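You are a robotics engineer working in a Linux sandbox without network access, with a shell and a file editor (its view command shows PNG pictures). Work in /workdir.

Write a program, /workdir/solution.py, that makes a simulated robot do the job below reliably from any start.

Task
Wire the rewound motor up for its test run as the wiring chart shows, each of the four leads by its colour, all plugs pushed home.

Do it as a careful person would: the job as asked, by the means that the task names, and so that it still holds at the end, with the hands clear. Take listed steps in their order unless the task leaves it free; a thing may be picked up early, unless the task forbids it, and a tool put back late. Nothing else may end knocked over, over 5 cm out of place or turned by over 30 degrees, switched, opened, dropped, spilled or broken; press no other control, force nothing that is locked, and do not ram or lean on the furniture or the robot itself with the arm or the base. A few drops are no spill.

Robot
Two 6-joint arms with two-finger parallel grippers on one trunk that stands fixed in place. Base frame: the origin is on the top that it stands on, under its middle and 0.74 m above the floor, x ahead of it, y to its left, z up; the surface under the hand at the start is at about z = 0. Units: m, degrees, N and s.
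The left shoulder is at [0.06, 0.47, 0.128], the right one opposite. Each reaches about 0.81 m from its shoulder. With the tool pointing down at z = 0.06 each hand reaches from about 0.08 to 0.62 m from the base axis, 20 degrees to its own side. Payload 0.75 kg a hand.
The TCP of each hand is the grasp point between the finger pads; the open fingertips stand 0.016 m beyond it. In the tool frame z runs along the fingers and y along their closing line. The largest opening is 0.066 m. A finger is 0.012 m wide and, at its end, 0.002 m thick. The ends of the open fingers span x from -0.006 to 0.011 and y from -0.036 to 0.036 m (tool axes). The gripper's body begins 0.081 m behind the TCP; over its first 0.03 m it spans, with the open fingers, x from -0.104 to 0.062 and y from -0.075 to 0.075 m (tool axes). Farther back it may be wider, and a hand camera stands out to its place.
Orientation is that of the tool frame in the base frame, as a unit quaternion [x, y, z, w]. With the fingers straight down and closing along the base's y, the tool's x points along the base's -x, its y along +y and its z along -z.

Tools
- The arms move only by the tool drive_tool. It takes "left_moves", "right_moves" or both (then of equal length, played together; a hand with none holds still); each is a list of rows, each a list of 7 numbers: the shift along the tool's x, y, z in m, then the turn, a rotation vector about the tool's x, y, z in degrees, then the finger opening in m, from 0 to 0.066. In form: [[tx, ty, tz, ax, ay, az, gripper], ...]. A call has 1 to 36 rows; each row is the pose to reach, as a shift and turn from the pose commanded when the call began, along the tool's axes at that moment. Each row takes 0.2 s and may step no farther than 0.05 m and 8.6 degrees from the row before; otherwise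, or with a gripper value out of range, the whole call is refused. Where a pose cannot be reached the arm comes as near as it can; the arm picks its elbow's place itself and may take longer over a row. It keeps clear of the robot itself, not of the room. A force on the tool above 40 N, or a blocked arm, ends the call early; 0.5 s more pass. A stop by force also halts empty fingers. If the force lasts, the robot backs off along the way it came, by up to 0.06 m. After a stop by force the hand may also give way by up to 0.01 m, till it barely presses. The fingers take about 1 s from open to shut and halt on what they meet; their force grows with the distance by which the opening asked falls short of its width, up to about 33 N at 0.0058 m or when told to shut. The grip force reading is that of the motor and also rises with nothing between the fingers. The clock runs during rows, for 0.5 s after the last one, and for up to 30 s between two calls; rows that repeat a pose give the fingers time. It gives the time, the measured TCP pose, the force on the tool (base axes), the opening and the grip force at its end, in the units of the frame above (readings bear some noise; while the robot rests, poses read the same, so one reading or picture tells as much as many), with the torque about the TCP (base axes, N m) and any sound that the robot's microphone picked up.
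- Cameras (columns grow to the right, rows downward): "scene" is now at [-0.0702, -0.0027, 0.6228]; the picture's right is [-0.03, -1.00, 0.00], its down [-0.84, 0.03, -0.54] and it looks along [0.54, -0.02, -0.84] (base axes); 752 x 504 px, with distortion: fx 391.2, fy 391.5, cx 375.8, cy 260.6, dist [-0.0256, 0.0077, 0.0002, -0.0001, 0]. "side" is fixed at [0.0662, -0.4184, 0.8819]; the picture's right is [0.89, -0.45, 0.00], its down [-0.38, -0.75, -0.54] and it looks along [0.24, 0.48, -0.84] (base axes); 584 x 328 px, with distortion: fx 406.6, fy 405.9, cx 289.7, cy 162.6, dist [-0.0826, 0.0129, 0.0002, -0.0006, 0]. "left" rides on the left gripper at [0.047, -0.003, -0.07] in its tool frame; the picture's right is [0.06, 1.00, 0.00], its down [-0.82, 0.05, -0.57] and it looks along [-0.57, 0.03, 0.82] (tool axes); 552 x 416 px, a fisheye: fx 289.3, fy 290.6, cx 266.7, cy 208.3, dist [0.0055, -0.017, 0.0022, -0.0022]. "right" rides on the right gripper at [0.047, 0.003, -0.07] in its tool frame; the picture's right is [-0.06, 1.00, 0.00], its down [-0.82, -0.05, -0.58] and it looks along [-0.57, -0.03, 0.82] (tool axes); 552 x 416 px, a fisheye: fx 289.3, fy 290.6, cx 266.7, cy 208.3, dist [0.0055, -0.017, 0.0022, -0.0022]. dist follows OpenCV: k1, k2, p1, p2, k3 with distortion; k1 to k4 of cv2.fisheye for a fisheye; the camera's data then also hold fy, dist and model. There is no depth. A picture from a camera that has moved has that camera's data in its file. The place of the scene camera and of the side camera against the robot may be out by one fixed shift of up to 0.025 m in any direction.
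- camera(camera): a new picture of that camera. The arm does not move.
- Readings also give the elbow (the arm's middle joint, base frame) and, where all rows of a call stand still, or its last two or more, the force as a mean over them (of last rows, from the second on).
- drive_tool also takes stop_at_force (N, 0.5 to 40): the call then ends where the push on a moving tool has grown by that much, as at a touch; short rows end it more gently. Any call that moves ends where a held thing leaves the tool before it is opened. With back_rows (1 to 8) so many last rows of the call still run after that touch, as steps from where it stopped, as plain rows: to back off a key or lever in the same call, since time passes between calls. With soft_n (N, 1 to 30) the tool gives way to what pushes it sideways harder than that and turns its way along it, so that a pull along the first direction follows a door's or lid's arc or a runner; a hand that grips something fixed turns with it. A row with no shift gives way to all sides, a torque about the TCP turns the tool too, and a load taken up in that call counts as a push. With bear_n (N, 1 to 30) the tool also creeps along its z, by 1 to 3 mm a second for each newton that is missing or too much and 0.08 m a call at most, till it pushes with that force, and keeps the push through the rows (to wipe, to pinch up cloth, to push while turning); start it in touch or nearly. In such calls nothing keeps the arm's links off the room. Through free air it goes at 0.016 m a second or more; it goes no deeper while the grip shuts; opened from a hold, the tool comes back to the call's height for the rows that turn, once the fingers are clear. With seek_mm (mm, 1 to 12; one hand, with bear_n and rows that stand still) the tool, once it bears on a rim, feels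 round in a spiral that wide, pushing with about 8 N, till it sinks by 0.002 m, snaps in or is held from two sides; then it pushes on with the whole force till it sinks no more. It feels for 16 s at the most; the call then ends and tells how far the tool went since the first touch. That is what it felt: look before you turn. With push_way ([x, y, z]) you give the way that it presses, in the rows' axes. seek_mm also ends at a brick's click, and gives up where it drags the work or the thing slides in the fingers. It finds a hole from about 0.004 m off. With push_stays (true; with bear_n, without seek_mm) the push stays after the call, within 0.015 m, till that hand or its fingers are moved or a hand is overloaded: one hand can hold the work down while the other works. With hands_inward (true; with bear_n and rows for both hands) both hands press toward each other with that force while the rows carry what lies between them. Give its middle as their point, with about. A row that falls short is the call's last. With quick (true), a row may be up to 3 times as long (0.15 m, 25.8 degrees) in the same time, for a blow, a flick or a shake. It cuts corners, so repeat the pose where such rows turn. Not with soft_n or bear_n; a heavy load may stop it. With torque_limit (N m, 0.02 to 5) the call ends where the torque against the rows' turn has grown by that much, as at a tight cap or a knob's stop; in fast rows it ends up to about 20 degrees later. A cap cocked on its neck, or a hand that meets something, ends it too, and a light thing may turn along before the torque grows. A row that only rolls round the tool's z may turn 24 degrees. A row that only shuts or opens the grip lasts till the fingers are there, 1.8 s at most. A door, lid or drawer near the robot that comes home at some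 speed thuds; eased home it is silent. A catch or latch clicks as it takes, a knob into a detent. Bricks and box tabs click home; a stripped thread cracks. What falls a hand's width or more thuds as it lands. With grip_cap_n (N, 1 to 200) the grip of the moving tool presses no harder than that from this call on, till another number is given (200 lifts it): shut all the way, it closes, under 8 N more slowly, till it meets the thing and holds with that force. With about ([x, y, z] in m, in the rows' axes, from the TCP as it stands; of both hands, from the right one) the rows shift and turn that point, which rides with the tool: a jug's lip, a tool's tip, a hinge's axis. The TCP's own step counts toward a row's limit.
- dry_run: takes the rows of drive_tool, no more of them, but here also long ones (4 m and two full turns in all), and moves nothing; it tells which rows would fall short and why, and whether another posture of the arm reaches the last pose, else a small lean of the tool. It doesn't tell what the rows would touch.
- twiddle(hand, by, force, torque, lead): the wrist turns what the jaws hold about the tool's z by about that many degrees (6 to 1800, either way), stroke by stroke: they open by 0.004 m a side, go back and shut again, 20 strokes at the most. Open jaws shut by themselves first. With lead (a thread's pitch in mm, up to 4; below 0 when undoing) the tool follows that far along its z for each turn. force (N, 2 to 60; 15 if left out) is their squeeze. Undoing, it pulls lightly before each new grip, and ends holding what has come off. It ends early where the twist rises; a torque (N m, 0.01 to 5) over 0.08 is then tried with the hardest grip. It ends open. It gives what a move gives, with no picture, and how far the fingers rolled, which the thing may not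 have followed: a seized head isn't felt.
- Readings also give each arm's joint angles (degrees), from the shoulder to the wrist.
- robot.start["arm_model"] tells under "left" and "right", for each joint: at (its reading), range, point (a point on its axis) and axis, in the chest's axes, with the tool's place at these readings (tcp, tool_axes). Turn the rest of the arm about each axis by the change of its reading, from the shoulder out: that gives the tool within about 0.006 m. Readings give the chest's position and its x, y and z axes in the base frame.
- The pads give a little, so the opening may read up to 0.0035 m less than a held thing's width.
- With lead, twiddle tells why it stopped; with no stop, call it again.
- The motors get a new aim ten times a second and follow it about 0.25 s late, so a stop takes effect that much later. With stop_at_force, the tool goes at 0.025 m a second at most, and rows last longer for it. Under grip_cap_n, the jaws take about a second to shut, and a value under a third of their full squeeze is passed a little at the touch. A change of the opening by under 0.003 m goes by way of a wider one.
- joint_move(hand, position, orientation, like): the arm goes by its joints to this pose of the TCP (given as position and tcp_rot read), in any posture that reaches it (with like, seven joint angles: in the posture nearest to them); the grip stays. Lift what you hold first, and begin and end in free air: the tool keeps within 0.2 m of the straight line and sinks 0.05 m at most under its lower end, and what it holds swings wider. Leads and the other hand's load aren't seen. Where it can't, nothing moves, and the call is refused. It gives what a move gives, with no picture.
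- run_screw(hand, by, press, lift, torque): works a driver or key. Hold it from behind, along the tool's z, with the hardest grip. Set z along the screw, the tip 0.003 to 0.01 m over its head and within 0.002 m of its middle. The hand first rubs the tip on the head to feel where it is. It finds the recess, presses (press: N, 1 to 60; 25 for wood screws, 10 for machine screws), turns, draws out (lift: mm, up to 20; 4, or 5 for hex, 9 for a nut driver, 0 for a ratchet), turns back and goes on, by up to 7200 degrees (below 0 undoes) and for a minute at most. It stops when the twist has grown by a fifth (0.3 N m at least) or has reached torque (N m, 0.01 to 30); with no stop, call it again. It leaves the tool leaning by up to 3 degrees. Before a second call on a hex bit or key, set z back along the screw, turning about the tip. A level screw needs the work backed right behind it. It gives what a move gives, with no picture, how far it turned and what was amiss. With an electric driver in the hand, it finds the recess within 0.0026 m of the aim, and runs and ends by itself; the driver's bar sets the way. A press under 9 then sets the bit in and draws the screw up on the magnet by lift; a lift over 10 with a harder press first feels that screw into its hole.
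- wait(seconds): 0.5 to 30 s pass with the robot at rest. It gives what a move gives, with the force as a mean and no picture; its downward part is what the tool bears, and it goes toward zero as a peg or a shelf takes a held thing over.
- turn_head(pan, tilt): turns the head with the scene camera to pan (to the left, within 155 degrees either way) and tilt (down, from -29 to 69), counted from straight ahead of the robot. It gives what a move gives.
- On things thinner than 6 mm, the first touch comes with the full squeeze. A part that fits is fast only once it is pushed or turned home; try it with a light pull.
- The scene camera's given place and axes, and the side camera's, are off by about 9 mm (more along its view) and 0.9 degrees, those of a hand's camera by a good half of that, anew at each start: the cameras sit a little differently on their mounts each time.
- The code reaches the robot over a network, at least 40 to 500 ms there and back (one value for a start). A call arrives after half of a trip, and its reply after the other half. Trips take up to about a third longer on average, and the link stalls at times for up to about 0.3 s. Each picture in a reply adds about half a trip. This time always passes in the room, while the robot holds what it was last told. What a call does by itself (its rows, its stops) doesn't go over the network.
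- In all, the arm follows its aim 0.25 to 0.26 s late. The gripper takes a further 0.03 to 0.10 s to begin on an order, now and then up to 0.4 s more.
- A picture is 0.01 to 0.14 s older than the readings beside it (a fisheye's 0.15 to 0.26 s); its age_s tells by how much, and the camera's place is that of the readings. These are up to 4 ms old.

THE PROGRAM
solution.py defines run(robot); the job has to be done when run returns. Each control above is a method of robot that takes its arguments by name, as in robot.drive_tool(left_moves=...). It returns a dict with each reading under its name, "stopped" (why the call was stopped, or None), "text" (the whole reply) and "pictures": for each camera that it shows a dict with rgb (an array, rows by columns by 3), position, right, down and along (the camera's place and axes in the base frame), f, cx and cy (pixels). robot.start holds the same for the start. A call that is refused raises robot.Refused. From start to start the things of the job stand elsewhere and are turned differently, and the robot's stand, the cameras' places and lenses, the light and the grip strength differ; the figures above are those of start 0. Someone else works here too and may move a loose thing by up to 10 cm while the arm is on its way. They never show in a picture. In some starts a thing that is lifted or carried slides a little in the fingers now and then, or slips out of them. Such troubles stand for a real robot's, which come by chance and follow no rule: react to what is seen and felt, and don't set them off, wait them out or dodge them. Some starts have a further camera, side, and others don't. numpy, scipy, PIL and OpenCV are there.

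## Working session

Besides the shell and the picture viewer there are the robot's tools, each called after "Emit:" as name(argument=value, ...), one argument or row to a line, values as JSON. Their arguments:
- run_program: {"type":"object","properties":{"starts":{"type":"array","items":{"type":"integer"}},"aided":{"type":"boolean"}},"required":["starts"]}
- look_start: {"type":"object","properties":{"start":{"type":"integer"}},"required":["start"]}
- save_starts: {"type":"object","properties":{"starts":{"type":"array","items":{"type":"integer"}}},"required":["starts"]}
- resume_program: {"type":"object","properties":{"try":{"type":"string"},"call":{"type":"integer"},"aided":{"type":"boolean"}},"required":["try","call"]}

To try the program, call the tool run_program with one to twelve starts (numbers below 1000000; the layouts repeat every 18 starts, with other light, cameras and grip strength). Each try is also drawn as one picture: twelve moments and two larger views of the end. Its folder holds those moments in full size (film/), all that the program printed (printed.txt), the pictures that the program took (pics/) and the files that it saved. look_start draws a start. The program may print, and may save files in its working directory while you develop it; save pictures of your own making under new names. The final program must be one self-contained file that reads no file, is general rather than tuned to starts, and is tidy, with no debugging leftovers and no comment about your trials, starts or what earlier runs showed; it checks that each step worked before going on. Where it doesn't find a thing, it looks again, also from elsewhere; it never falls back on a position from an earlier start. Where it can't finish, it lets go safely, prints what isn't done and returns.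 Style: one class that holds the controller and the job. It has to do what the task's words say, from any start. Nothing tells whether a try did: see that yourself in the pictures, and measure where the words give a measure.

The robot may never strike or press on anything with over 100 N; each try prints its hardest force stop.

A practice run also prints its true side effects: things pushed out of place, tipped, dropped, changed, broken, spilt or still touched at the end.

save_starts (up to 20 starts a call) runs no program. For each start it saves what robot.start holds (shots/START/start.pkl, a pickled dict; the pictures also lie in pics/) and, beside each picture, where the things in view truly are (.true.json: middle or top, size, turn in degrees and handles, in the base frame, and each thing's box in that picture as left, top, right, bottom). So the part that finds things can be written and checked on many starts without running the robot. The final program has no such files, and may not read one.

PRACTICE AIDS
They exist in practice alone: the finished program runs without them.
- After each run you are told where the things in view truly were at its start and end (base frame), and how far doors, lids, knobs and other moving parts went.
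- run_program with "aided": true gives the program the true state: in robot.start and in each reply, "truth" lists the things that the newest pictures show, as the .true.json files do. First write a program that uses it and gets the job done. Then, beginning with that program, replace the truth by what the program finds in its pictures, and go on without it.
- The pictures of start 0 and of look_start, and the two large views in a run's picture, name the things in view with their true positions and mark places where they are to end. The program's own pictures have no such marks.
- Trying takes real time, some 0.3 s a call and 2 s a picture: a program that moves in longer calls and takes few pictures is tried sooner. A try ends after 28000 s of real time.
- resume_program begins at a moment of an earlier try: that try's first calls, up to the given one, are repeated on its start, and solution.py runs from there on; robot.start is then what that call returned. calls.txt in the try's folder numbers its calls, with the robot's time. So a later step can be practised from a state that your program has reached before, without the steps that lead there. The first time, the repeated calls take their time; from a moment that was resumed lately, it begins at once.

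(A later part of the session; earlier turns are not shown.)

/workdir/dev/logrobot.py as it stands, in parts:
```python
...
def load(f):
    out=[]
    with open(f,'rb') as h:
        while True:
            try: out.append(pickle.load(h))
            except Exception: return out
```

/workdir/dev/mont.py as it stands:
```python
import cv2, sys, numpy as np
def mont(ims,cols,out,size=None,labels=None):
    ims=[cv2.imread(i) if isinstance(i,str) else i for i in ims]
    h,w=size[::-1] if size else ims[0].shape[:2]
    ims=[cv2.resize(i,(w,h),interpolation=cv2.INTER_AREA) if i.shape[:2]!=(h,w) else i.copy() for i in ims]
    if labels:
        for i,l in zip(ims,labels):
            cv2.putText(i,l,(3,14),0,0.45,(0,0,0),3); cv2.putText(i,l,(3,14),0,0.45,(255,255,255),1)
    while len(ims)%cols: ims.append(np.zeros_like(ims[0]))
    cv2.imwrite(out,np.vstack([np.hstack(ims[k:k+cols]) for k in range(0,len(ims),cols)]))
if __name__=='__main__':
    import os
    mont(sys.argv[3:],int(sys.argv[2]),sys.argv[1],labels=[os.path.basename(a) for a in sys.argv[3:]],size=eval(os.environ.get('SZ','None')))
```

```bash
cd /workdir && cat dev/exp1.py dev/logrobot.py dev/vis.py
```

```text
import sys; sys.path.insert(0,'/workdir/dev')
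from logrobot import LogRobot
np.set_printoptions(precision=1,suppress=True,linewidth=200)
def run(robot):
    robot=LogRobot(robot); w=Wiring(robot); w.survey(); print(list(w.lids),w.state[-9:]*np.tile([1e3,1e3,57.3],3))
    def tr(c): return [(t['centre'],t['yaw'],t['tilt']) for t in robot.truth if t['name']==c+' test plug']
    for arm,c,box in ((w.arms[0],'red','supply'),(w.arms[1],'yellow','capacitor')):
        t=min((t for t in robot.start['truth'] if t['name']==c+' test plug'),key=lambda t:abs(t['centre'][1]))
        a=heading(t['yaw']-90); p=np.array(t['centre'])-0.002*a
        R=attitude(bearing(-a),-35); corner=np.array([FINGER_EDGES[0],0,FINGER_END])
        G=frame(R,p-0.002*a-0.006*UP-R@corner)
        arm.grip=0.03; w.move(arm,shifted(G,0.12*UP)); w.look(arm); w.move(arm,shifted(G,0.02*UP),0.02); w.settle(arm,shifted(G,0.018*UP),corner,[.001,.001,.003]); w.look(arm)
        for h in (0.006,0.003,0.001,0,-0.001,-0.002):
            w.drive((arm,[w.solve(arm,shifted(G,h*UP))]),free=h>0.002); print('down',h,(carry(w.tool(arm),corner)-carry(G,corner))*1e3,w.reply[arm.name+'_force'])
        w.look(arm); w.set_grip(arm,0.0); print('grip',w.opening(arm),w.reply[arm.name+'_gripper_force'],(carry(w.tool(arm),corner)-carry(G,corner))*1e3); w.look(arm); print(tr(c))
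        I=inverse(w.tool(arm)); hp=carry(I,p); ha=I[:3,:3]@a; hp[1]=0; ha[1]=0; ha=unit(ha); robot.note('held',c,hp,ha)
        w.move(arm,shifted(G,0.03*UP),0.01); w.look(arm); print(tr(c),carry(w.tool(arm),hp+0.002*ha)*1e3)
        w.move(arm,shifted(G,0.10*UP),0.02)
        S=w.socket(box,c); tip=hp+0.028*ha; R=attitude(0,np.degrees(np.arctan2(ha[0],ha[2]))); H=frame(R,S-R@tip)
        w.move(arm,frame(attitude(0,10),(G[:3,3]+H[:3,3])/2+0.1*UP),0.02); w.move(arm,shifted(H,0.04*UP),0.02); w.look(arm); print(tr(c),carry(w.tool(arm),hp+0.002*ha)*1e3)
        robot.camera(camera='scene')
        S=w.socket(box,c);H=frame(R,S-R@tip); w.move(arm,shifted(H,0.008*UP),0.01); w.look(arm); S=w.socket(box,c);H=frame(R,S-R@tip)
        for i in range(8):
            print('settle',(carry(w.tool(arm),tip)-S)*1e3)
            if w.settle(arm,shifted(H,0.003*UP),tip,[.0005,.0005,.0015],1): break
        w.look(arm); print(tr(c),carry(w.tool(arm),hp+0.002*ha)*1e3,S*1e3)
        for h in (0.001,-0.001,-0.003,-0.006,-0.010,-0.014,-0.018,-0.022,-0.026):
            w.drive((arm,[w.solve(arm,shifted(H,h*UP))]),free=False); e=(carry(w.tool(arm),tip)-S); print('push',h,e*1e3,w.reply[arm.name+'_force'],w.reply['text'].split('\n')[-1])
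            if h in(-0.003,-0.014,-0.026): w.look(arm); print(tr(c))
            if h<-0.007 and e[2]>-0.003: break
        w.look(arm); w.set_grip(arm,0.026); w.move(arm,shifted(w.tool(arm),-0.04*w.tool(arm)[:3,2]),0.01); w.look(arm); print(tr(c))
        w.move(arm,shifted(w.tool(arm),0.12*UP)); w.move(arm,frame(attitude(0,-10),[0.28,0.28*arm.side,0.22])); w.look(arm); robot.camera(camera='scene')
        robot.note('end',w.state,[a.mount for a in w.arms],w.lids)
import pickle, time, numpy as np
class LogRobot:
    """Development wrapper: records every call and reply."""
    def __init__(s,robot):
        s.r=robot; s.start=robot.start; s.Refused=robot.Refused; s.n=0; s.f=open('log.pkl','wb'); pickle.dump(('start',{},robot.start),s.f); s.truth=robot.start.get('truth'); s.t=0
    def note(s,*a): pickle.dump(('note',s.n,a),s.f); s.f.flush()
    def __getattr__(s,name):
        def call(**k):
            r=getattr(s.r,name)(**k); s.n+=1; pickle.dump((name,k,r),s.f); s.f.flush()
            if r.get('truth'): s.truth=r['truth']
            s.t=r.get('t',s.t)
            if r.get('stopped'): print(f'[{s.n}] STOPPED',r['stopped'])
            for a in r:
                if 'sound' in a or 'heard' in a: print(f'[{s.n}]',a,r[a])
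            return r
        return call
def load(f):
    out=[]
    with open(f,'rb') as h:
        while True:
            try: out.append(pickle.load(h))
            except Exception: return out
import numpy as np, cv2
from types import SimpleNamespace as Record
from kin import *
def unit(v): return v/np.linalg.norm(v,axis=-1,keepdims=True)
def make_view(p):
    C=frame(Rot.from_matrix(np.array([p['right'],p['down'],p['along']]).T).as_matrix(),p['position'])
    return Record(rgb=p['rgb'].astype(np.float32),f=np.array([p['f'],p['fy']]),c=np.array([p['cx'],p['cy']]),k=np.array(p['dist']),pose=C)
def lens(view,X):
    r=np.hypot(X[...,0],X[...,1])+1e-12; t=np.arctan2(r,X[...,2]); t2=np.minimum(t,1.4)**2; k=view.k
    return X[...,:2]*(t*(1+t2*(k[0]+t2*(k[1]+t2*(k[2]+t2*k[3]))))/r)[...,None]*view.f+view.c
def project(view,P,pose=None):
    pose=view.pose if pose is None else pose
    return lens(view,(P-pose[:3,3])@pose[:3,:3])
def rays(view,px):
    m=(px-view.c)/view.f; d=np.linalg.norm(m,axis=-1)+1e-12; t=d.copy(); k=view.k
    for _ in range(5):
        t2=t*t; t=d/(1+t2*(k[0]+t2*(k[1]+t2*(k[2]+t2*k[3]))))
    return np.concatenate([m*(np.sin(t)/d)[...,None],np.cos(t)[...,None]],-1)
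def sample(img,px):
    px=px.astype(np.float32)
    return cv2.remap(img,px[...,0],px[...,1],cv2.INTER_LINEAR,borderMode=cv2.BORDER_REPLICATE)
def grid(x0,x1,y0,y1,z,step):
    X,Y=np.meshgrid(np.arange(x0,x1,step),np.arange(y0,y1,step),indexing='ij')
    return np.stack([X,Y,np.full_like(X,z)],-1)
def colour_name(c):
    r,g,b=c/(c.sum()+20)
    s={'red':r-g-0.05,'yellow':min(r,g)-b-0.01,'blue':b-r-0.07,'black':0.03}
    return max(s,key=s.get)
def find_rings(view,z=0.038,R=0.0105):
    G=grid(0.12,0.45,-0.35,0.35,z,0.001); px=project(view,G); top=sample(view.rgb,px)
    g=cv2.GaussianBlur(top.mean(-1),(0,0),0.7); gx=cv2.Sobel(g,-1,0,1)/8; gy=cv2.Sobel(g,-1,1,0)/8
    m=np.hypot(gx,gy)+2; gx/=m; gy/=m
    I,J=np.mgrid[-18:19,-18:19]; r=np.hypot(I,J)+1e-9; radii=R*1e3*np.array([.8,.87,.94,1,1.07,1.15,1.25]); S=[]
    for a in radii:
        w=np.exp(-0.5*((r-a-0.5)/0.6)**2); w/=w.sum()
        S.append(cv2.filter2D(gx,-1,-w*I/r)+cv2.filter2D(gy,-1,-w*J/r))
    S=np.array(S); best=S.max(0); out=[]
    grey=view.rgb.mean(-1)
    for i,j in np.argwhere((best>0.55)&(best==cv2.dilate(best,np.ones((15,15))))):
        c=G[i,j].copy(); a=radii[S[:,i,j].argmax()]*1e-3
        t=np.arange(48)*np.pi/24; D=np.stack([np.cos(t),np.sin(t),0*t],1); s=np.arange(-0.0025,0.0026,0.0002)
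        A=np.stack([D[:,0],D[:,1],1+0*t,np.cos(2*t),np.sin(2*t)],1)
        prof=sample(grey,project(view,c+D[:,None]*(a+s)[None,:,None])); d=-np.gradient(cv2.GaussianBlur(prof,(9,1),2,borderType=cv2.BORDER_REPLICATE),axis=1)
        w=np.maximum(d-0.6*d.max(1,keepdims=True),1e-9); e=(w*s).sum(1)/w.sum(1); W=np.ones(48)
        for _ in range(6):
            x=np.linalg.lstsq(A*W[:,None],e*W,rcond=None)[0]; res=e-A@x; W=1/np.sqrt(1+(res/0.0002)**2)
        c[:2]+=x[:2]; a+=x[2]; good=np.mean(np.abs(res)<0.0004)
        col=np.median(sample(view.rgb,project(view,c+D*a*0.58)[None])[0],0)
        if good>0.85: out.append(Record(p=c,r=a,px=project(view,c),colour=colour_name(col),col=col,score=best[i,j],edge=project(view,G[i,j]+D*(a-x[2]+A@x)[:,None])))
    return out
def tint(rgb,colour):
    r,g,b=np.moveaxis(rgb,-1,0); s=r+g+b+30
    if colour=='red': return np.clip(((r-np.maximum(g,b)-0.7*np.abs(g-b))/s-0.03)/0.12,0,1)
    if colour=='yellow': return np.clip(((np.minimum(r,g)-b-0.5*np.abs(r-g))/s-0.04)/0.06,0,1)
    if colour=='blue': return np.clip(((b-np.maximum(r,g))/s-0.03)/0.08,0,1)
    back=cv2.medianBlur(g.astype(np.uint8),51).astype(np.float32)+3
    return np.clip((0.8-g/back)/0.25,0,1)
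def find_plugs(view,colour,area):
    G=grid(*area,0.006,0.001); px=project(view,G); top=sample(view.rgb,px); m=tint(top,colour).astype(np.float32)
    I,J=np.mgrid[-30:31,-30:31]; S=[]; ang=np.radians(np.arange(0,360,10))
    for a in ang:
        u=I*np.cos(a)+J*np.sin(a); v=-I*np.sin(a)+J*np.cos(a)
        def mean(k): return cv2.filter2D(m,-1,(k/k.sum()).astype(np.float32))
        body=mean((abs(u)<13)&(abs(v)<5)); boot=mean((u<-14)&(u>-27)&(abs(v)<2))
        side=np.maximum(mean((abs(u)<14)&(v>7.5)&(v<12)),mean((abs(u)<14)&(-v>7.5)&(-v<12)))
        ends=mean(((u>15.5)&(u<22)&(abs(v)<6))|((u<-16)&(u>-24)&(abs(v)>4)&(abs(v)<7)))
        S.append(0.8*body+0.2*boot-0.5*side-0.6*ends)
    S=np.array(S); best=S.max(0); out=[]
    for i,j in np.argwhere((best>0.5)&(best==cv2.dilate(best,np.ones((21,21))))):
        a=ang[S[:,i,j].argmax()]; out.append(Record(p=G[i,j],a=np.array([np.cos(a),np.sin(a),0]),score=best[i,j]))
    return sorted(out,key=lambda o:-o.score)
def plug_outline(p,a,eye,R=0.006,L=0.014):
    e=eye-p; h=e@a; e=e-h*a; d=np.linalg.norm(e); e1=e/d; e2=np.cross(a,e1); t=np.arccos(R/d); P=[];N=[]
    s=np.linspace(-L+0.002,L-0.002,13)
    for sg in (1,-1):
        n=e1*np.cos(t)+sg*e2*np.sin(t); P.append(p+R*n+s[:,None]*a); N.append(np.tile(n,(13,1)))
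    for sg,lat in ((1,[-.7,-.55,-.4,.4,.55,.7]),(-1,[-.8,-.72,.72,.8])):
        lat=np.array(lat); far=-1 if sg*h>L else 1
        n=lat[:,None]*e2+far*np.sqrt(1-lat**2)[:,None]*e1; P.append(p+(R-0.0003)*n+sg*L*a); N.append(np.tile(sg*a,(len(lat),1)))
    return np.vstack(P),np.vstack(N)
def edges(img,px,n,reach,score):
    s=np.arange(-reach-2,reach+2.01,0.5); prof=sample(img,px[:,None]+n[:,None]*s[None,:,None]); v=score(prof).astype(np.float32)
    d=-np.gradient(cv2.GaussianBlur(v,(7,1),1.2,borderType=cv2.BORDER_REPLICATE),axis=1); k=d[:,4:-4].argmax(1)+4; i=np.arange(len(k))
    a,b,c=d[i,k-1],d[i,k],d[i,k+1]; off=np.clip((a-c)/(2*(a-2*b+c)-1e-9),-1,1)
    return s[k]+0.5*off,b
CH={'red':[1,-1,0],'yellow':[.6,.4,-1],'blue':[-.5,-.5,1],'black':[0,-1,0]}
def fit_plug(view,pl,colour):
    p,a=pl.p.copy(),pl.a.copy(); eye=view.pose[:3,3]
    def out(x):
        P,N=plug_outline(p+x[:3],rot([0,0,x[3]])@a,eye); u=project(view,P); return u,unit(project(view,P+1e-4*N)-u)
    x=np.zeros(4)
    for reach in (4,2,1.5):
        u,n=out(x); e,w=edges(view.rgb,u,n,reach,lambda c:c@np.array(CH[colour]))
        J=np.stack([((out(x+1e-5*k)[0]-u)*n).sum(1)/1e-5 for k in np.eye(4)],1); W=np.ones(len(e))
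        for _ in range(8):
            d=np.linalg.lstsq(J*W[:,None],e*W,rcond=None)[0]; res=e-J@d; W=1/np.sqrt(1+(res/0.4)**2)
        x+=d
    return Record(p=p+x[:3],a=rot([0,0,x[3]])@a,good=np.mean(abs(res)<0.7),u=out(x)[0])
```

```bash
cd /workdir && cat runs/006_start5/printed.txt | cut -c1-260
```

```text
['supply', 'capacitor', 'motor'] [ 287.4  186.4   -0.8  272.    26.7   -0.9  280.6 -133.1   -0.9]
down 0.006 [ 0.9 -0.6  7.4] [1.1, -0.3, 3.3]
down 0.003 [-0.6 -0.3  2.6] [2.2, -1.5, 4.2]
down 0.001 [0.2 0.3 0.3] [2.1, -0.7, 5.8]
down 0 [0.3 0.2 0.2] [3.5, 1.1, 7.7]
down -0.001 [0.3 0.2 0.2] [2.8, 2.6, 16.5]
down -0.002 [0.3 0.2 0.2] [7.2, 2.4, 22.1]
[27] STOPPED stopped in row 1 (left hand): the force on the tool passed its limit at 40 N (the readings are from after the stop); the commanded pose is now the measured one
grip 0.0195 0.1 [-0.3  0.8  0.2]
[([0.173, 0.325, 0.006], -84.0, 90), ([0.177, 0.285, 0.006], -83.0, 90)]
[([0.173, 0.325, 0.006], -84.0, 90), ([0.178, 0.286, 0.035], -83.0, 90)] [177.7 284.1  34.5]
[([0.202, 0.322, 0.009], -123.0, 74), ([0.284, 0.211, 0.107], -88.0, 1)] [286.8 209.1 103. ]
settle [1.  0.1 7.7]
settle [-1.2 -0.5  3.4]
settle [-0.4  0.1  2.8]
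[([0.203, 0.322, 0.007], -112.0, 84), ([0.285, 0.211, 0.072], -88.0, 1)] [287.7 207.3  68.7] [288.1 207.4  40. ]
push 0.001 [-0.4  0.6  0.1] [-0.7, 2.9, 1.3] stops so far: 1, the hardest at 40 N
push -0.001 [ 0.3  0.4 -1.3] [-0.7, -1.8, 3.0] stops so far: 1, the hardest at 40 N
push -0.003 [ 0.3  0.5 -3.8] [-0.7, -0.8, 3.1] stops so far: 1, the hardest at 40 N
[([0.204, 0.322, 0.007], -108.0, 87), ([0.285, 0.212, 0.066], -88.0, 0)]
push -0.006 [ 0.3  0.6 -5.6] [-1.5, -0.2, 3.8] stops so far: 1, the hardest at 40 N
push -0.01 [ 0.7 -0.1 -8.1] [-2.0, -1.2, 5.5] stops so far: 1, the hardest at 40 N
push -0.014 [  0.8   0.1 -11.6] [-1.6, -0.4, 7.4] stops so far: 1, the hardest at 40 N
[([0.204, 0.322, 0.006], -103.0, 90), ([0.286, 0.211, 0.058], -88.0, 2)]
push -0.018 [  1.9  -0.2 -13.2] [-2.3, 2.8, 11.7] stops so far: 1, the hardest at 40 N
push -0.022 [  2.4  -0.2 -14.8] [-4.1, 4.7, 16.2] stops so far: 1, the hardest at 40 N
push -0.026 [  2.9  -0.6 -15.3] [-5.8, 5.3, 20.1] stops so far: 1, the hardest at 40 N
[([0.204, 0.322, 0.006], -103.0, 90), ([0.287, 0.211, 0.056], -88.0, 5)]
[([0.204, 0.322, 0.006], -103.0, 90), ([0.285, 0.211, 0.055], -88.0, 1)]
down 0.006 [-1.   0.3  4.8] [0.9, 0.6, 2.7]
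down 0.003 [0.5 1.2 2.2] [-5.9, -1.6, 1.0]
down 0.001 [0.2 0.3 0.4] [2.4, -0.3, 1.3]
down 0 [0.  0.2 0.2] [-2.2, -0.1, 1.8]
down -0.001 [-0.2  0.3 -0.5] [-4.4, -0.8, 5.0]
down -0.002 [-0.3  0.5 -0.6] [3.1, -1.3, 8.5]
grip 0.0109 20.0 [ 0.6  1.7 -0.9]
[([0.332, -0.349, 0.006], -126.0, 90), ([0.303, -0.389, 0.006], -126.0, 90)]
[([0.33, -0.351, 0.033], -125.0, 90), ([0.303, -0.39, 0.006], -126.0, 90)] [ 326.9 -356.6   33.4]
[([0.283, -0.107, 0.108], -98.0, 3), ([0.311, -0.316, 0.009], -3.0, 74)] [ 281.6 -110.2  111.1]
settle [ 0.2  0.7 11.8]
settle [0.1 0.4 3.6]
[([0.284, -0.109, 0.066], -98.0, 4), ([0.313, -0.31, 0.006], -22.0, 90)] [ 280.5 -111.3   70.7] [ 280.8 -111.7   40. ]
push 0.001 [1.  0.2 2.6] [-2.4, -6.8, 3.1] stops so far: 1, the hardest at 40 N
push -0.001 [0.7 0.3 0. ] [-1.8, -2.0, 4.8] stops so far: 1, the hardest at 40 N
push -0.003 [ 0.8  0.2 -0.2] [-2.2, -1.2, 6.8] stops so far: 1, the hardest at 40 N
[([0.285, -0.109, 0.061], -98.0, 3), ([0.313, -0.31, 0.006], -23.0, 90)]
push -0.006 [ 1.1  0.  -3.5] [-1.8, -0.1, 5.4] stops so far: 1, the hardest at 40 N
push -0.01 [ 1.6  0.3 -4.7] [-2.5, -3.3, 9.3] stops so far: 1, the hardest at 40 N
push -0.014 [ 2.5  0.8 -5.9] [-3.3, -6.5, 15.0] stops so far: 1, the hardest at 40 N
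[([0.285, -0.108, 0.057], -97.0, 6), ([0.313, -0.31, 0.006], -23.0, 90)]
push -0.018 [ 3.3  1.2 -6.2] [-4.8, -7.4, 17.8] stops so far: 1, the hardest at 40 N
push -0.022 [ 4.2  1.3 -7. ] [-5.7, -8.2, 19.5] stops so far: 1, the hardest at 40 N
push -0.026 [  5.7   1.  -10.9] [-4.9, -8.1, 21.0] stops so far: 1, the hardest at 40 N
[([0.286, -0.108, 0.056], -94.0, 7), ([0.313, -0.31, 0.006], -23.0, 90)]
[([0.283, -0.109, 0.057], -94.0, 0), ([0.313, -0.31, 0.006], -22.0, 90)]
```

```bash
cd /workdir && cat runs/006_start17/printed.txt | cut -c1-260; ls runs/006_start5/pics runs/006_start17/pics | grep -v json | tr '\n' ' '
```

```text
['capacitor'] [ 281.8  195.2    1.6  272.8   35.5    1.4  287.7 -123.9    1.6]
down 0.006 [ 1.1 -2.4 12.3] [-0.6, 2.0, 19.3]
[21] STOPPED stopped in row 1 (left hand): the force on the tool passed its limit at 41 N (the readings are from after the stop); the commanded pose is now the measured one
down 0.003 [ 0.4 -2.8 12.1] [-0.4, -0.7, 0.2]
[22] STOPPED stopped in row 1 (left hand): the force on the tool passed its limit at 49 N (the readings are from after the stop); the commanded pose is now the measured one
down 0.001 [-0.4 -3.9 11.2] [-1.4, 0.2, 0.4]
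[23] STOPPED stopped in row 1 (left hand): the force on the tool passed its limit at 40 N (the readings are from after the stop); the commanded pose is now the measured one
down 0 [-0.1 -4.4 11.2] [0.0, 1.0, 3.8]
[24] STOPPED stopped in row 1 (left hand): the force on the tool passed its limit at 46 N (the readings are from after the stop); the commanded pose is now the measured one
down -0.001 [-0.2 -4.9 11.1] [-0.2, -0.1, 4.1]
[25] STOPPED stopped in row 1 (left hand): the force on the tool passed its limit at 43 N (the readings are from after the stop); the commanded pose is now the measured one
down -0.002 [-0.3 -5.2 10.9] [0.7, 0.0, 4.9]
grip 0.0 16.1 [-0.9 -6.2 14. ]
[([0.201, 0.299, 0.006], -90.0, 90), ([0.201, 0.246, 0.006], -85.0, 90)]
[([0.201, 0.299, 0.006], -90.0, 90), ([0.201, 0.248, 0.006], -85.0, 90)] [200.4 258.7  19.3]
[([0.201, 0.299, 0.006], -90.0, 90), ([0.201, 0.248, 0.006], -85.0, 90)] [281.2 216.8 102.1]
settle [-0.4  0.7  7.2]
settle [-0.2  0.3  2.8]
[([0.201, 0.299, 0.006], -90.0, 90), ([0.201, 0.248, 0.006], -85.0, 90)] [281.  216.3  68.8] [281.2 216.2  40. ]
push 0.001 [ 0.3 -0.8  0.8] [-1.2, -0.4, 2.8] stops so far: 5, the hardest at 49 N
push -0.001 [ 0.1 -0.2 -1.8] [-0.3, -0.2, 2.6] stops so far: 5, the hardest at 49 N
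push -0.003 [ 0.4 -0.7 -3.1] [-0.7, -0.4, 3.1] stops so far: 5, the hardest at 49 N
[([0.201, 0.299, 0.006], -90.0, 90), ([0.201, 0.248, 0.006], -85.0, 90)]
push -0.006 [ 0.1 -1.2 -6.3] [-0.5, -0.5, 2.0] stops so far: 5, the hardest at 49 N
push -0.01 [ 0.1 -0.4 -9.6] [-0.7, 0.3, 3.3] stops so far: 5, the hardest at 49 N
push -0.014 [  0.   -1.2 -13.8] [-0.7, -0.8, 3.1] stops so far: 5, the hardest at 49 N
[([0.201, 0.299, 0.006], -90.0, 90), ([0.201, 0.248, 0.006], -85.0, 90)]
push -0.018 [  0.1  -0.6 -17.9] [-0.8, -1.3, 2.6] stops so far: 5, the hardest at 49 N
push -0.022 [  0.1  -1.5 -21. ] [-2.7, 1.6, 8.0] stops so far: 5, the hardest at 49 N
push -0.026 [  0.4  -1.7 -21.1] [-6.2, 5.9, 17.5] stops so far: 5, the hardest at 49 N
[([0.201, 0.299, 0.006], -90.0, 90), ([0.201, 0.248, 0.006], -85.0, 90)]
[([0.201, 0.299, 0.006], -90.0, 90), ([0.201, 0.248, 0.006], -85.0, 90)]
down 0.006 [0.3 0.2 6.6] [1.5, 0.8, 3.0]
down 0.003 [-1.   0.6  2.8] [-0.2, 0.0, 3.1]
down 0.001 [ 0.5 -0.3  0.8] [1.8, 0.3, 2.2]
down 0 [0.2 0.4 0.2] [-0.1, 0.4, 2.6]
down -0.001 [ 0.4  0.6 -0.6] [4.5, 1.6, 9.8]
down -0.002 [ 0.5  0.7 -0.6] [5.4, 3.5, 13.2]
grip 0.0105 21.2 [-0.   0.6 -0.6]
[([0.221, -0.325, 0.006], -64.0, 90), ([0.24, -0.363, 0.006], -63.0, 90)]
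[([0.22, -0.326, 0.036], -64.0, 90), ([0.24, -0.364, 0.006], -63.0, 90)] [ 220.8 -326.5   36.3]
[([0.284, -0.108, 0.121], -92.0, 1), ([0.274, -0.298, 0.009], -13.0, 73)] [ 288.  -101.4  108.3]
settle [ 1.1 -0.1 12. ]
settle [ 0.3 -1.3  2.8]
settle [0.9 0.3 2.9]
settle [0.6 1.5 4.2]
settle [0.3 0.1 3.8]
[([0.283, -0.109, 0.08], -92.0, 1), ([0.276, -0.296, 0.008], -14.0, 75)] [ 288.6 -102.7   68.2] [ 288.2 -102.8   40. ]
push 0.001 [ 1.3 -1.1  0.5] [0.6, 6.0, -2.5] stops so far: 5, the hardest at 49 N
push -0.001 [ 0.7 -0.2 -1.6] [-0.4, 0.8, 1.3] stops so far: 5, the hardest at 49 N
push -0.003 [ 0.4  0.  -3.1] [0.6, -0.1, 1.9] stops so far: 5, the hardest at 49 N
[([0.283, -0.11, 0.075], -92.0, 1), ([0.276, -0.294, 0.007], -28.0, 85)]
push -0.006 [-0.1 -0.2 -6.3] [1.0, 1.0, 1.6] stops so far: 5, the hardest at 49 N
push -0.01 [ -0.3  -0.  -10.3] [-0.7, 2.1, 1.4] stops so far: 5, the hardest at 49 N
push -0.014 [  0.7   0.1 -13.3] [-1.7, -5.5, 0.2] stops so far: 5, the hardest at 49 N
[([0.284, -0.109, 0.065], -99.0, 3), ([0.276, -0.294, 0.006], -32.0, 88)]
push -0.018 [  1.6  -0.7 -16.1] [-0.6, -1.0, 5.8] stops so far: 5, the hardest at 49 N
push -0.022 [  1.4  -1.  -18.9] [-0.9, -1.5, 7.5] stops so far: 5, the hardest at 49 N
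push -0.026 [  1.3  -0.6 -20.4] [-2.3, -4.0, 10.6] stops so far: 5, the hardest at 49 N
[([0.284, -0.109, 0.057], -99.0, 3), ([0.276, -0.294, 0.006], -35.0, 90)]
[([0.284, -0.109, 0.057], -99.0, 2), ([0.276, -0.294, 0.006], -35.0, 90)]
runs/006_start17/pics: 000_left.png 000_right.png 000_scene.png 000_side.png 002_left.png 003_right.png 005_left.png 006_right.png 009_left.png 010_right.png 012_left.png 013_right.png 016_left.png 018_left.png 022_left.png 030_left.png 032_left.png 034_left.png 039_left.png 040_scene.png 042_left.png 044_left.png 048_left.png 053_left.png 057_left.png 058_left.png 062_left.png 066_left.png 067_scene.png 069_right.png 074_right.png 081_right.png 084_right.png 086_right.png 091_right.png 092_scene.png 094_right.png 099_right.png 104_right.png 108_right.png 113_right.png 114_right.png 117_right.png 121_right.png 122_scene.png  runs/006_start5/pics: 000_left.png 000_right.png 000_scene.png 000_side.png 002_left.png 003_right.png 005_left.png 006_right.png 009_left.png 010_right.png 012_left.png 013_right.png 016_left.png 018_left.png 022_left.png 029_left.png 032_left.png 034_left.png 039_left.png 040_scene.png 042_left.png 045_left.png 050_left.png 054_left.png 059_left.png 060_left.png 063_left.png 067_left.png 068_scene.png 070_right.png 073_right.png 081_right.png 084_right.png 086_right.png 091_right.png 092_scene.png 094_right.png 096_right.png 101_right.png 105_right.png 110_right.png 111_right.png 114_right.png 118_right.png 119_scene.png 
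```

View /workdir/runs/006_start5/film.png

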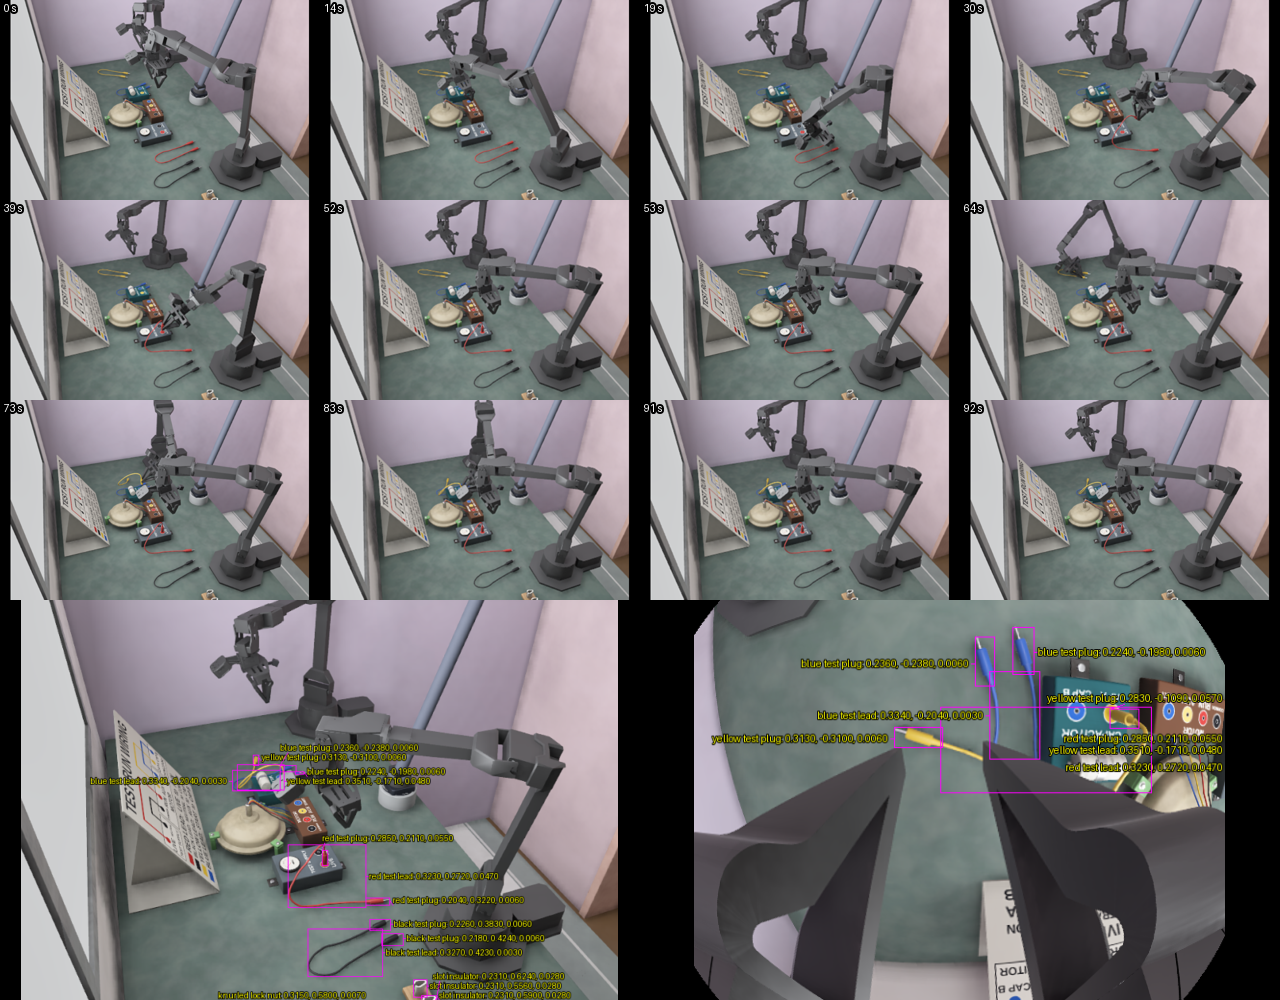

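```bash
cd /workdir && P=runs/006_start5/pics; python3 dev/mont.py v/m1.png 3 $P/018_left.png $P/022_left.png $P/029_left.png $P/032_left.png $P/034_left.png $P/039_left.png $P/045_left.png $P/059_left.png $P/063_left.png; python3 dev/mont.py v/m2.png 3 $P/070_right.png $P/073_right.png $P/081_right.png $P/086_right.png $P/091_right.png $P/096_right.png $P/105_right.png $P/111_right.png $P/114_right.png
```

```text
(no output)
```

View /workdir/v/m1.png

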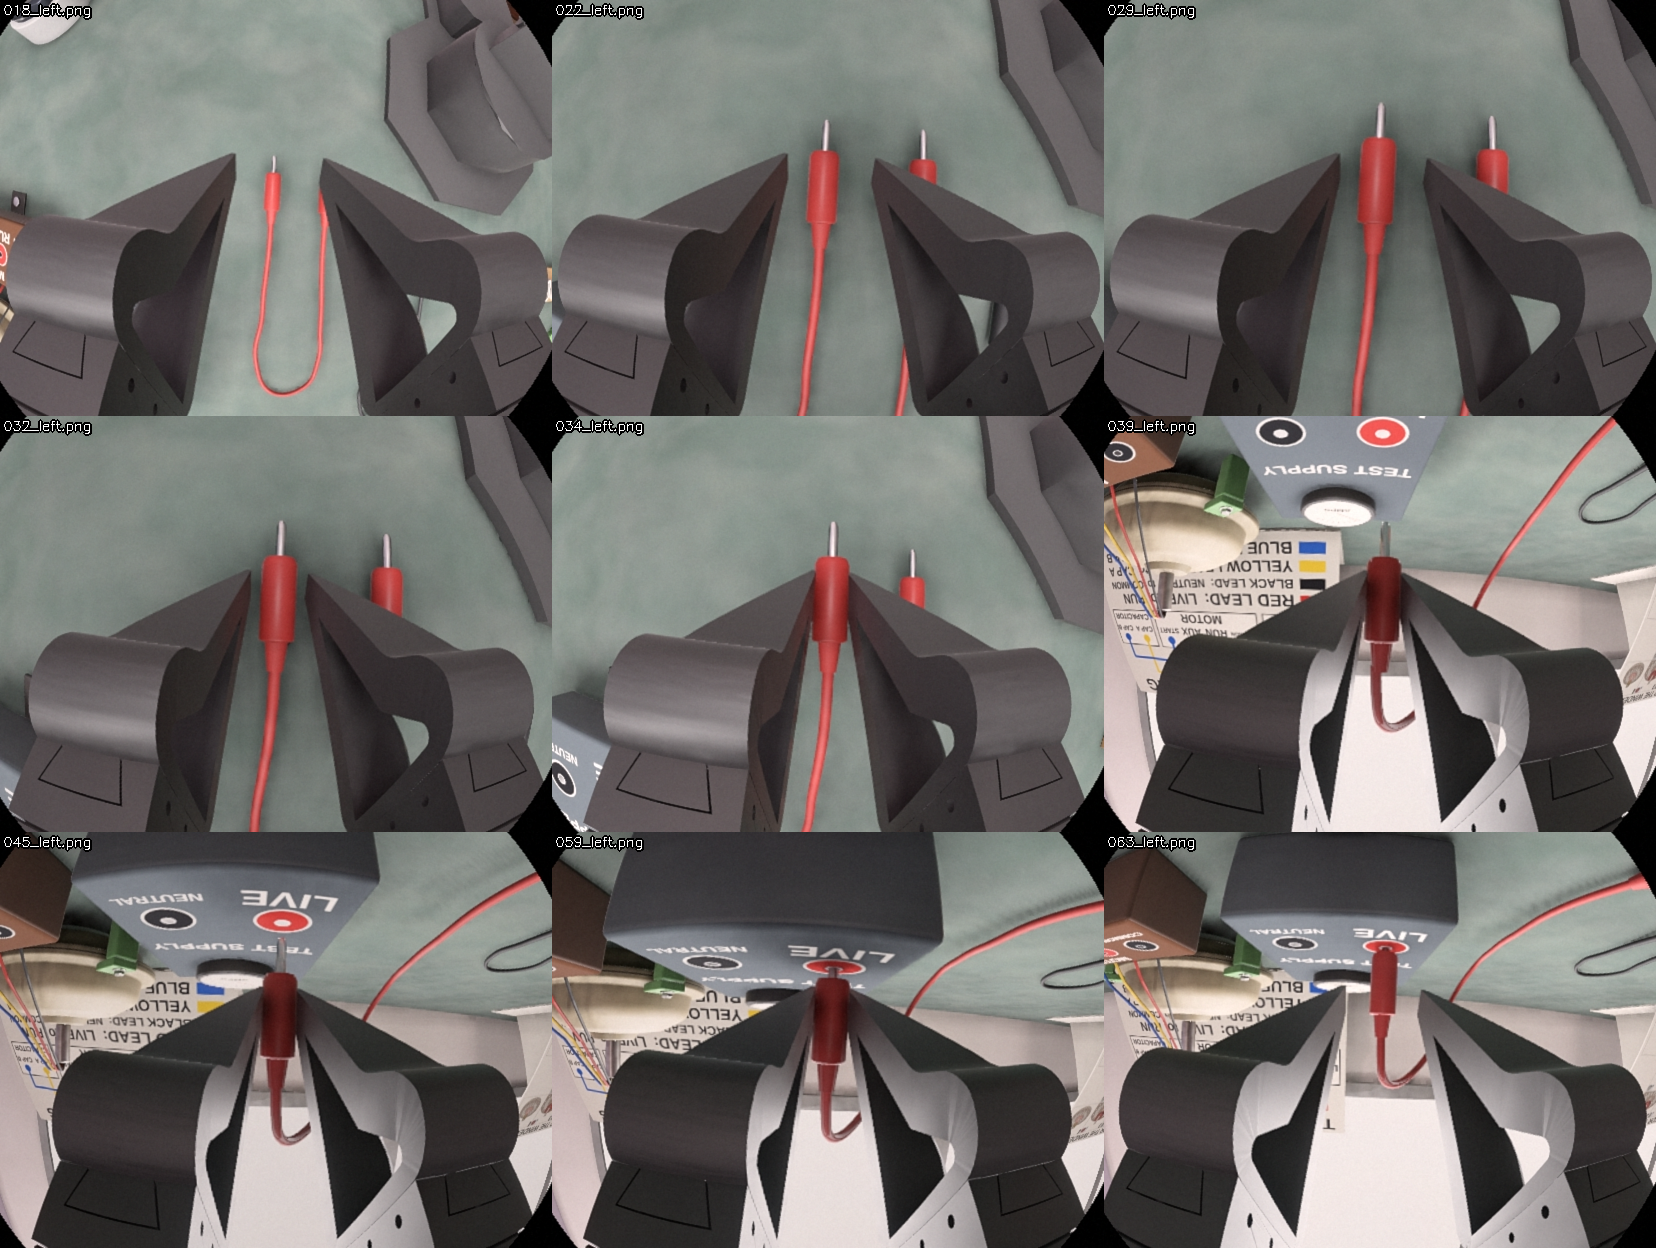

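View /workdir/v/m2.png

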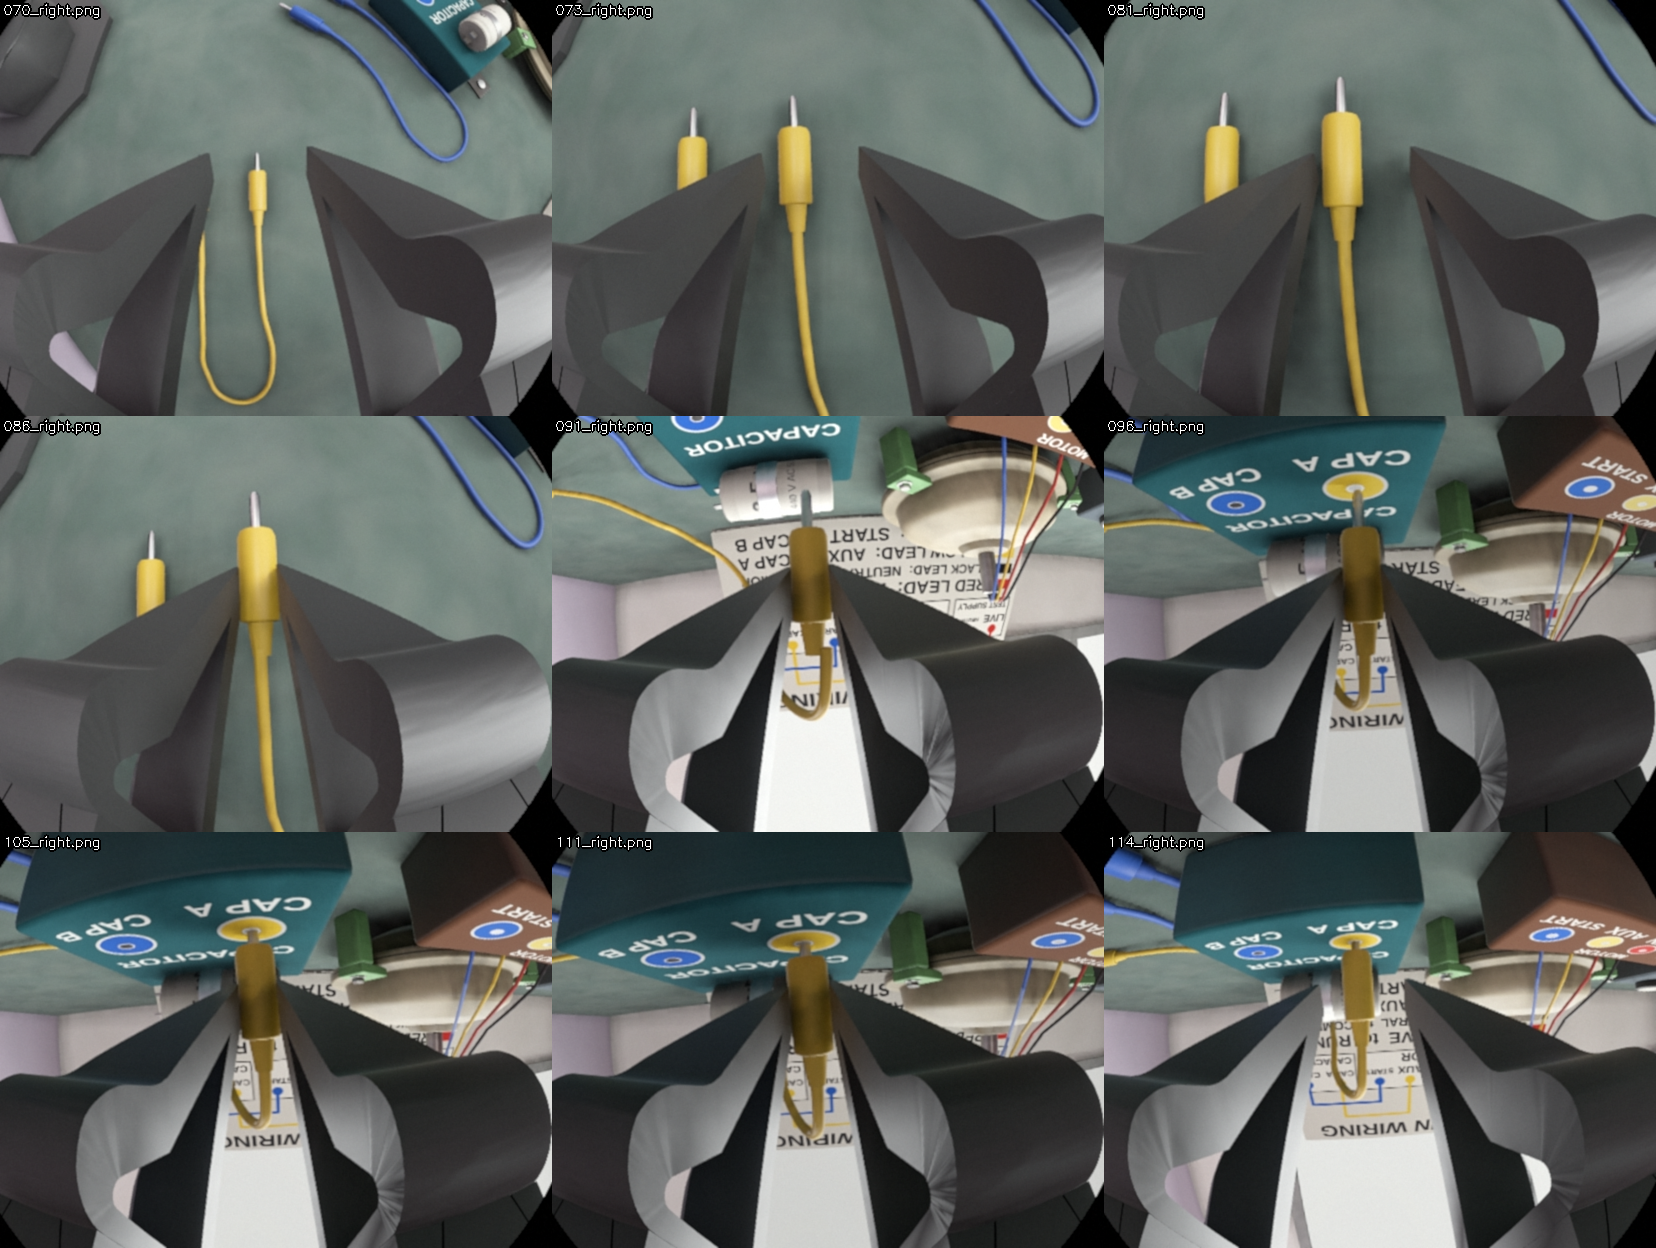

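```bash
cd /workdir && ls runs/006_start5 runs/006_start5/film; sed -n 40,66p runs/006_start5/calls.txt | cut -c1-200; python3 - <<'E'
import cv2,numpy as np
ims=[]
for f,c in (('runs/006_start5/pics/059_left.png',(280,160)),('runs/006_start5/pics/063_left.png',(280,150)),('runs/006_start5/pics/111_right.png',(255,140)),('runs/006_start5/pics/114_right.png',(255,140)),('runs/006_start17/pics/114_right.png',(265,140)),('runs/006_start17/pics/117_right.png',(265,140)),('runs/006_start17/pics/086_right.png',(265,140)),('runs/006_start17/pics/091_right.png',(265,160))):
    im=cv2.imread(f); ims.append(cv2.resize(im[c[1]-70:c[1]+70,c[0]-50:c[0]+50],None,fx=4,fy=4,interpolation=cv2.INTER_CUBIC))
cv2.imwrite('v/m3.png',np.vstack([np.hstack(ims[:4]),np.hstack(ims[4:])]))
import sys; sys.path.insert(0,'dev')
from logrobot import load
L=load('runs/006_start5/log.pkl')
for n,k,r in L[56:62]:
    if n=='drive_tool': print(r['text']); break
print([t for t in L[0][2]['truth'] if 'red' in t['name'] or 'supply' in t['name'] or 'motor' in t['name'] or 'capac' in t['name']])
E
```

```text
runs/006_start5:
calls.txt
film
film.png
log.pkl
pics
printed.txt
solution.py

runs/006_start5/film:
00_0s.png
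01_14s.png
02_19s.png
03_30s.png
04_39s.png
05_52s.png
06_53s.png
07_64s.png
08_73s.png
09_83s.png
10_91s.png
11_92s.png
40 36.4 s camera
41 37.3 s drive_tool
42 38.1 s drive_tool
43 38.9 s drive_tool
44 39.0 s camera
45 39.9 s drive_tool
46 40.7 s drive_tool
47 41.5 s drive_tool
48 41.6 s camera
49 42.5 s drive_tool
50 43.3 s drive_tool
51 44.1 s drive_tool
52 44.2 s camera
53 44.4 s camera
54 45.5 s drive_tool
55 47.1 s drive_tool
56 47.2 s camera
57 48.7 s drive_tool
58 52.1 s drive_tool
59 52.2 s camera
60 52.5 s camera
61 54.8 s drive_tool
62 54.9 s camera
63 56.5 s drive_tool
64 57.3 s drive_tool
65 57.4 s camera
66 58.2 s drive_tool
t: 47.1
left_position: [0.2544, 0.2141, 0.0832]
left_tcp_rot: [0.003, 0.877, 0.011, 0.48]
left_force: [1.3, -5.8, -3.7]
left_torque: [-0.05, 0.07, -0.14]
left_grip_width: 0.0256
left_gripper_force: 0.0
left_joint angles: [84.3, 2.6, 0.0, 138.7, -71.2, 62.4, 133.7]
left_elbow: [0.0671, 0.3971, 0.4249]
right_position: [0.2845, -0.297, 0.2015]
right_tcp_rot: [-0.001, 0.998, -0.007, -0.062]
right_force: [0.2, 0.3, -0.4]
right_torque: [0.03, -0.01, 0.03]
right_grip_width: 0.0659
right_gripper_force: 0.1
right_joint angles: [35.2, -9.9, 0.0, 106.4, 3.4, 89.8, 34.9]
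right_elbow: [0.0659, -0.466, 0.434]
left joints allow a turn about the tool's z of: [300.0, -40.0]
chest position: [0.0, 0.0001, 0.128]
chest axes: [[1.0, 0.0, 0.0], [0.0, 1.0, 0.0], [0.0, 0.0, 1.0]]
stops so far: 1, the hardest at 40 N
[{'name': 'red test lead', 'centre': [0.281, 0.315, 0.003], 'corners': [[0.35, 0.306, 0.002], [0.342, 0.342, 0.002], [0.197, 0.327, 0.006], [0.201, 0.286, 0.006]], 'top_z': 0.006}, {'name': 'red test plug', 'centre': [0.173, 0.325, 0.006], 'size': [0.012, 0.012, 0.052], 'yaw': -84.0, 'tilt': 90, 'foot_top_z': [0.0, 0.012]}, {'name': 'red test plug', 'centre': [0.177, 0.283, 0.006], 'size': [0.012, 0.012, 0.052], 'yaw': -84.0, 'tilt': 90, 'foot_top_z': [0.0, 0.012]}]
```

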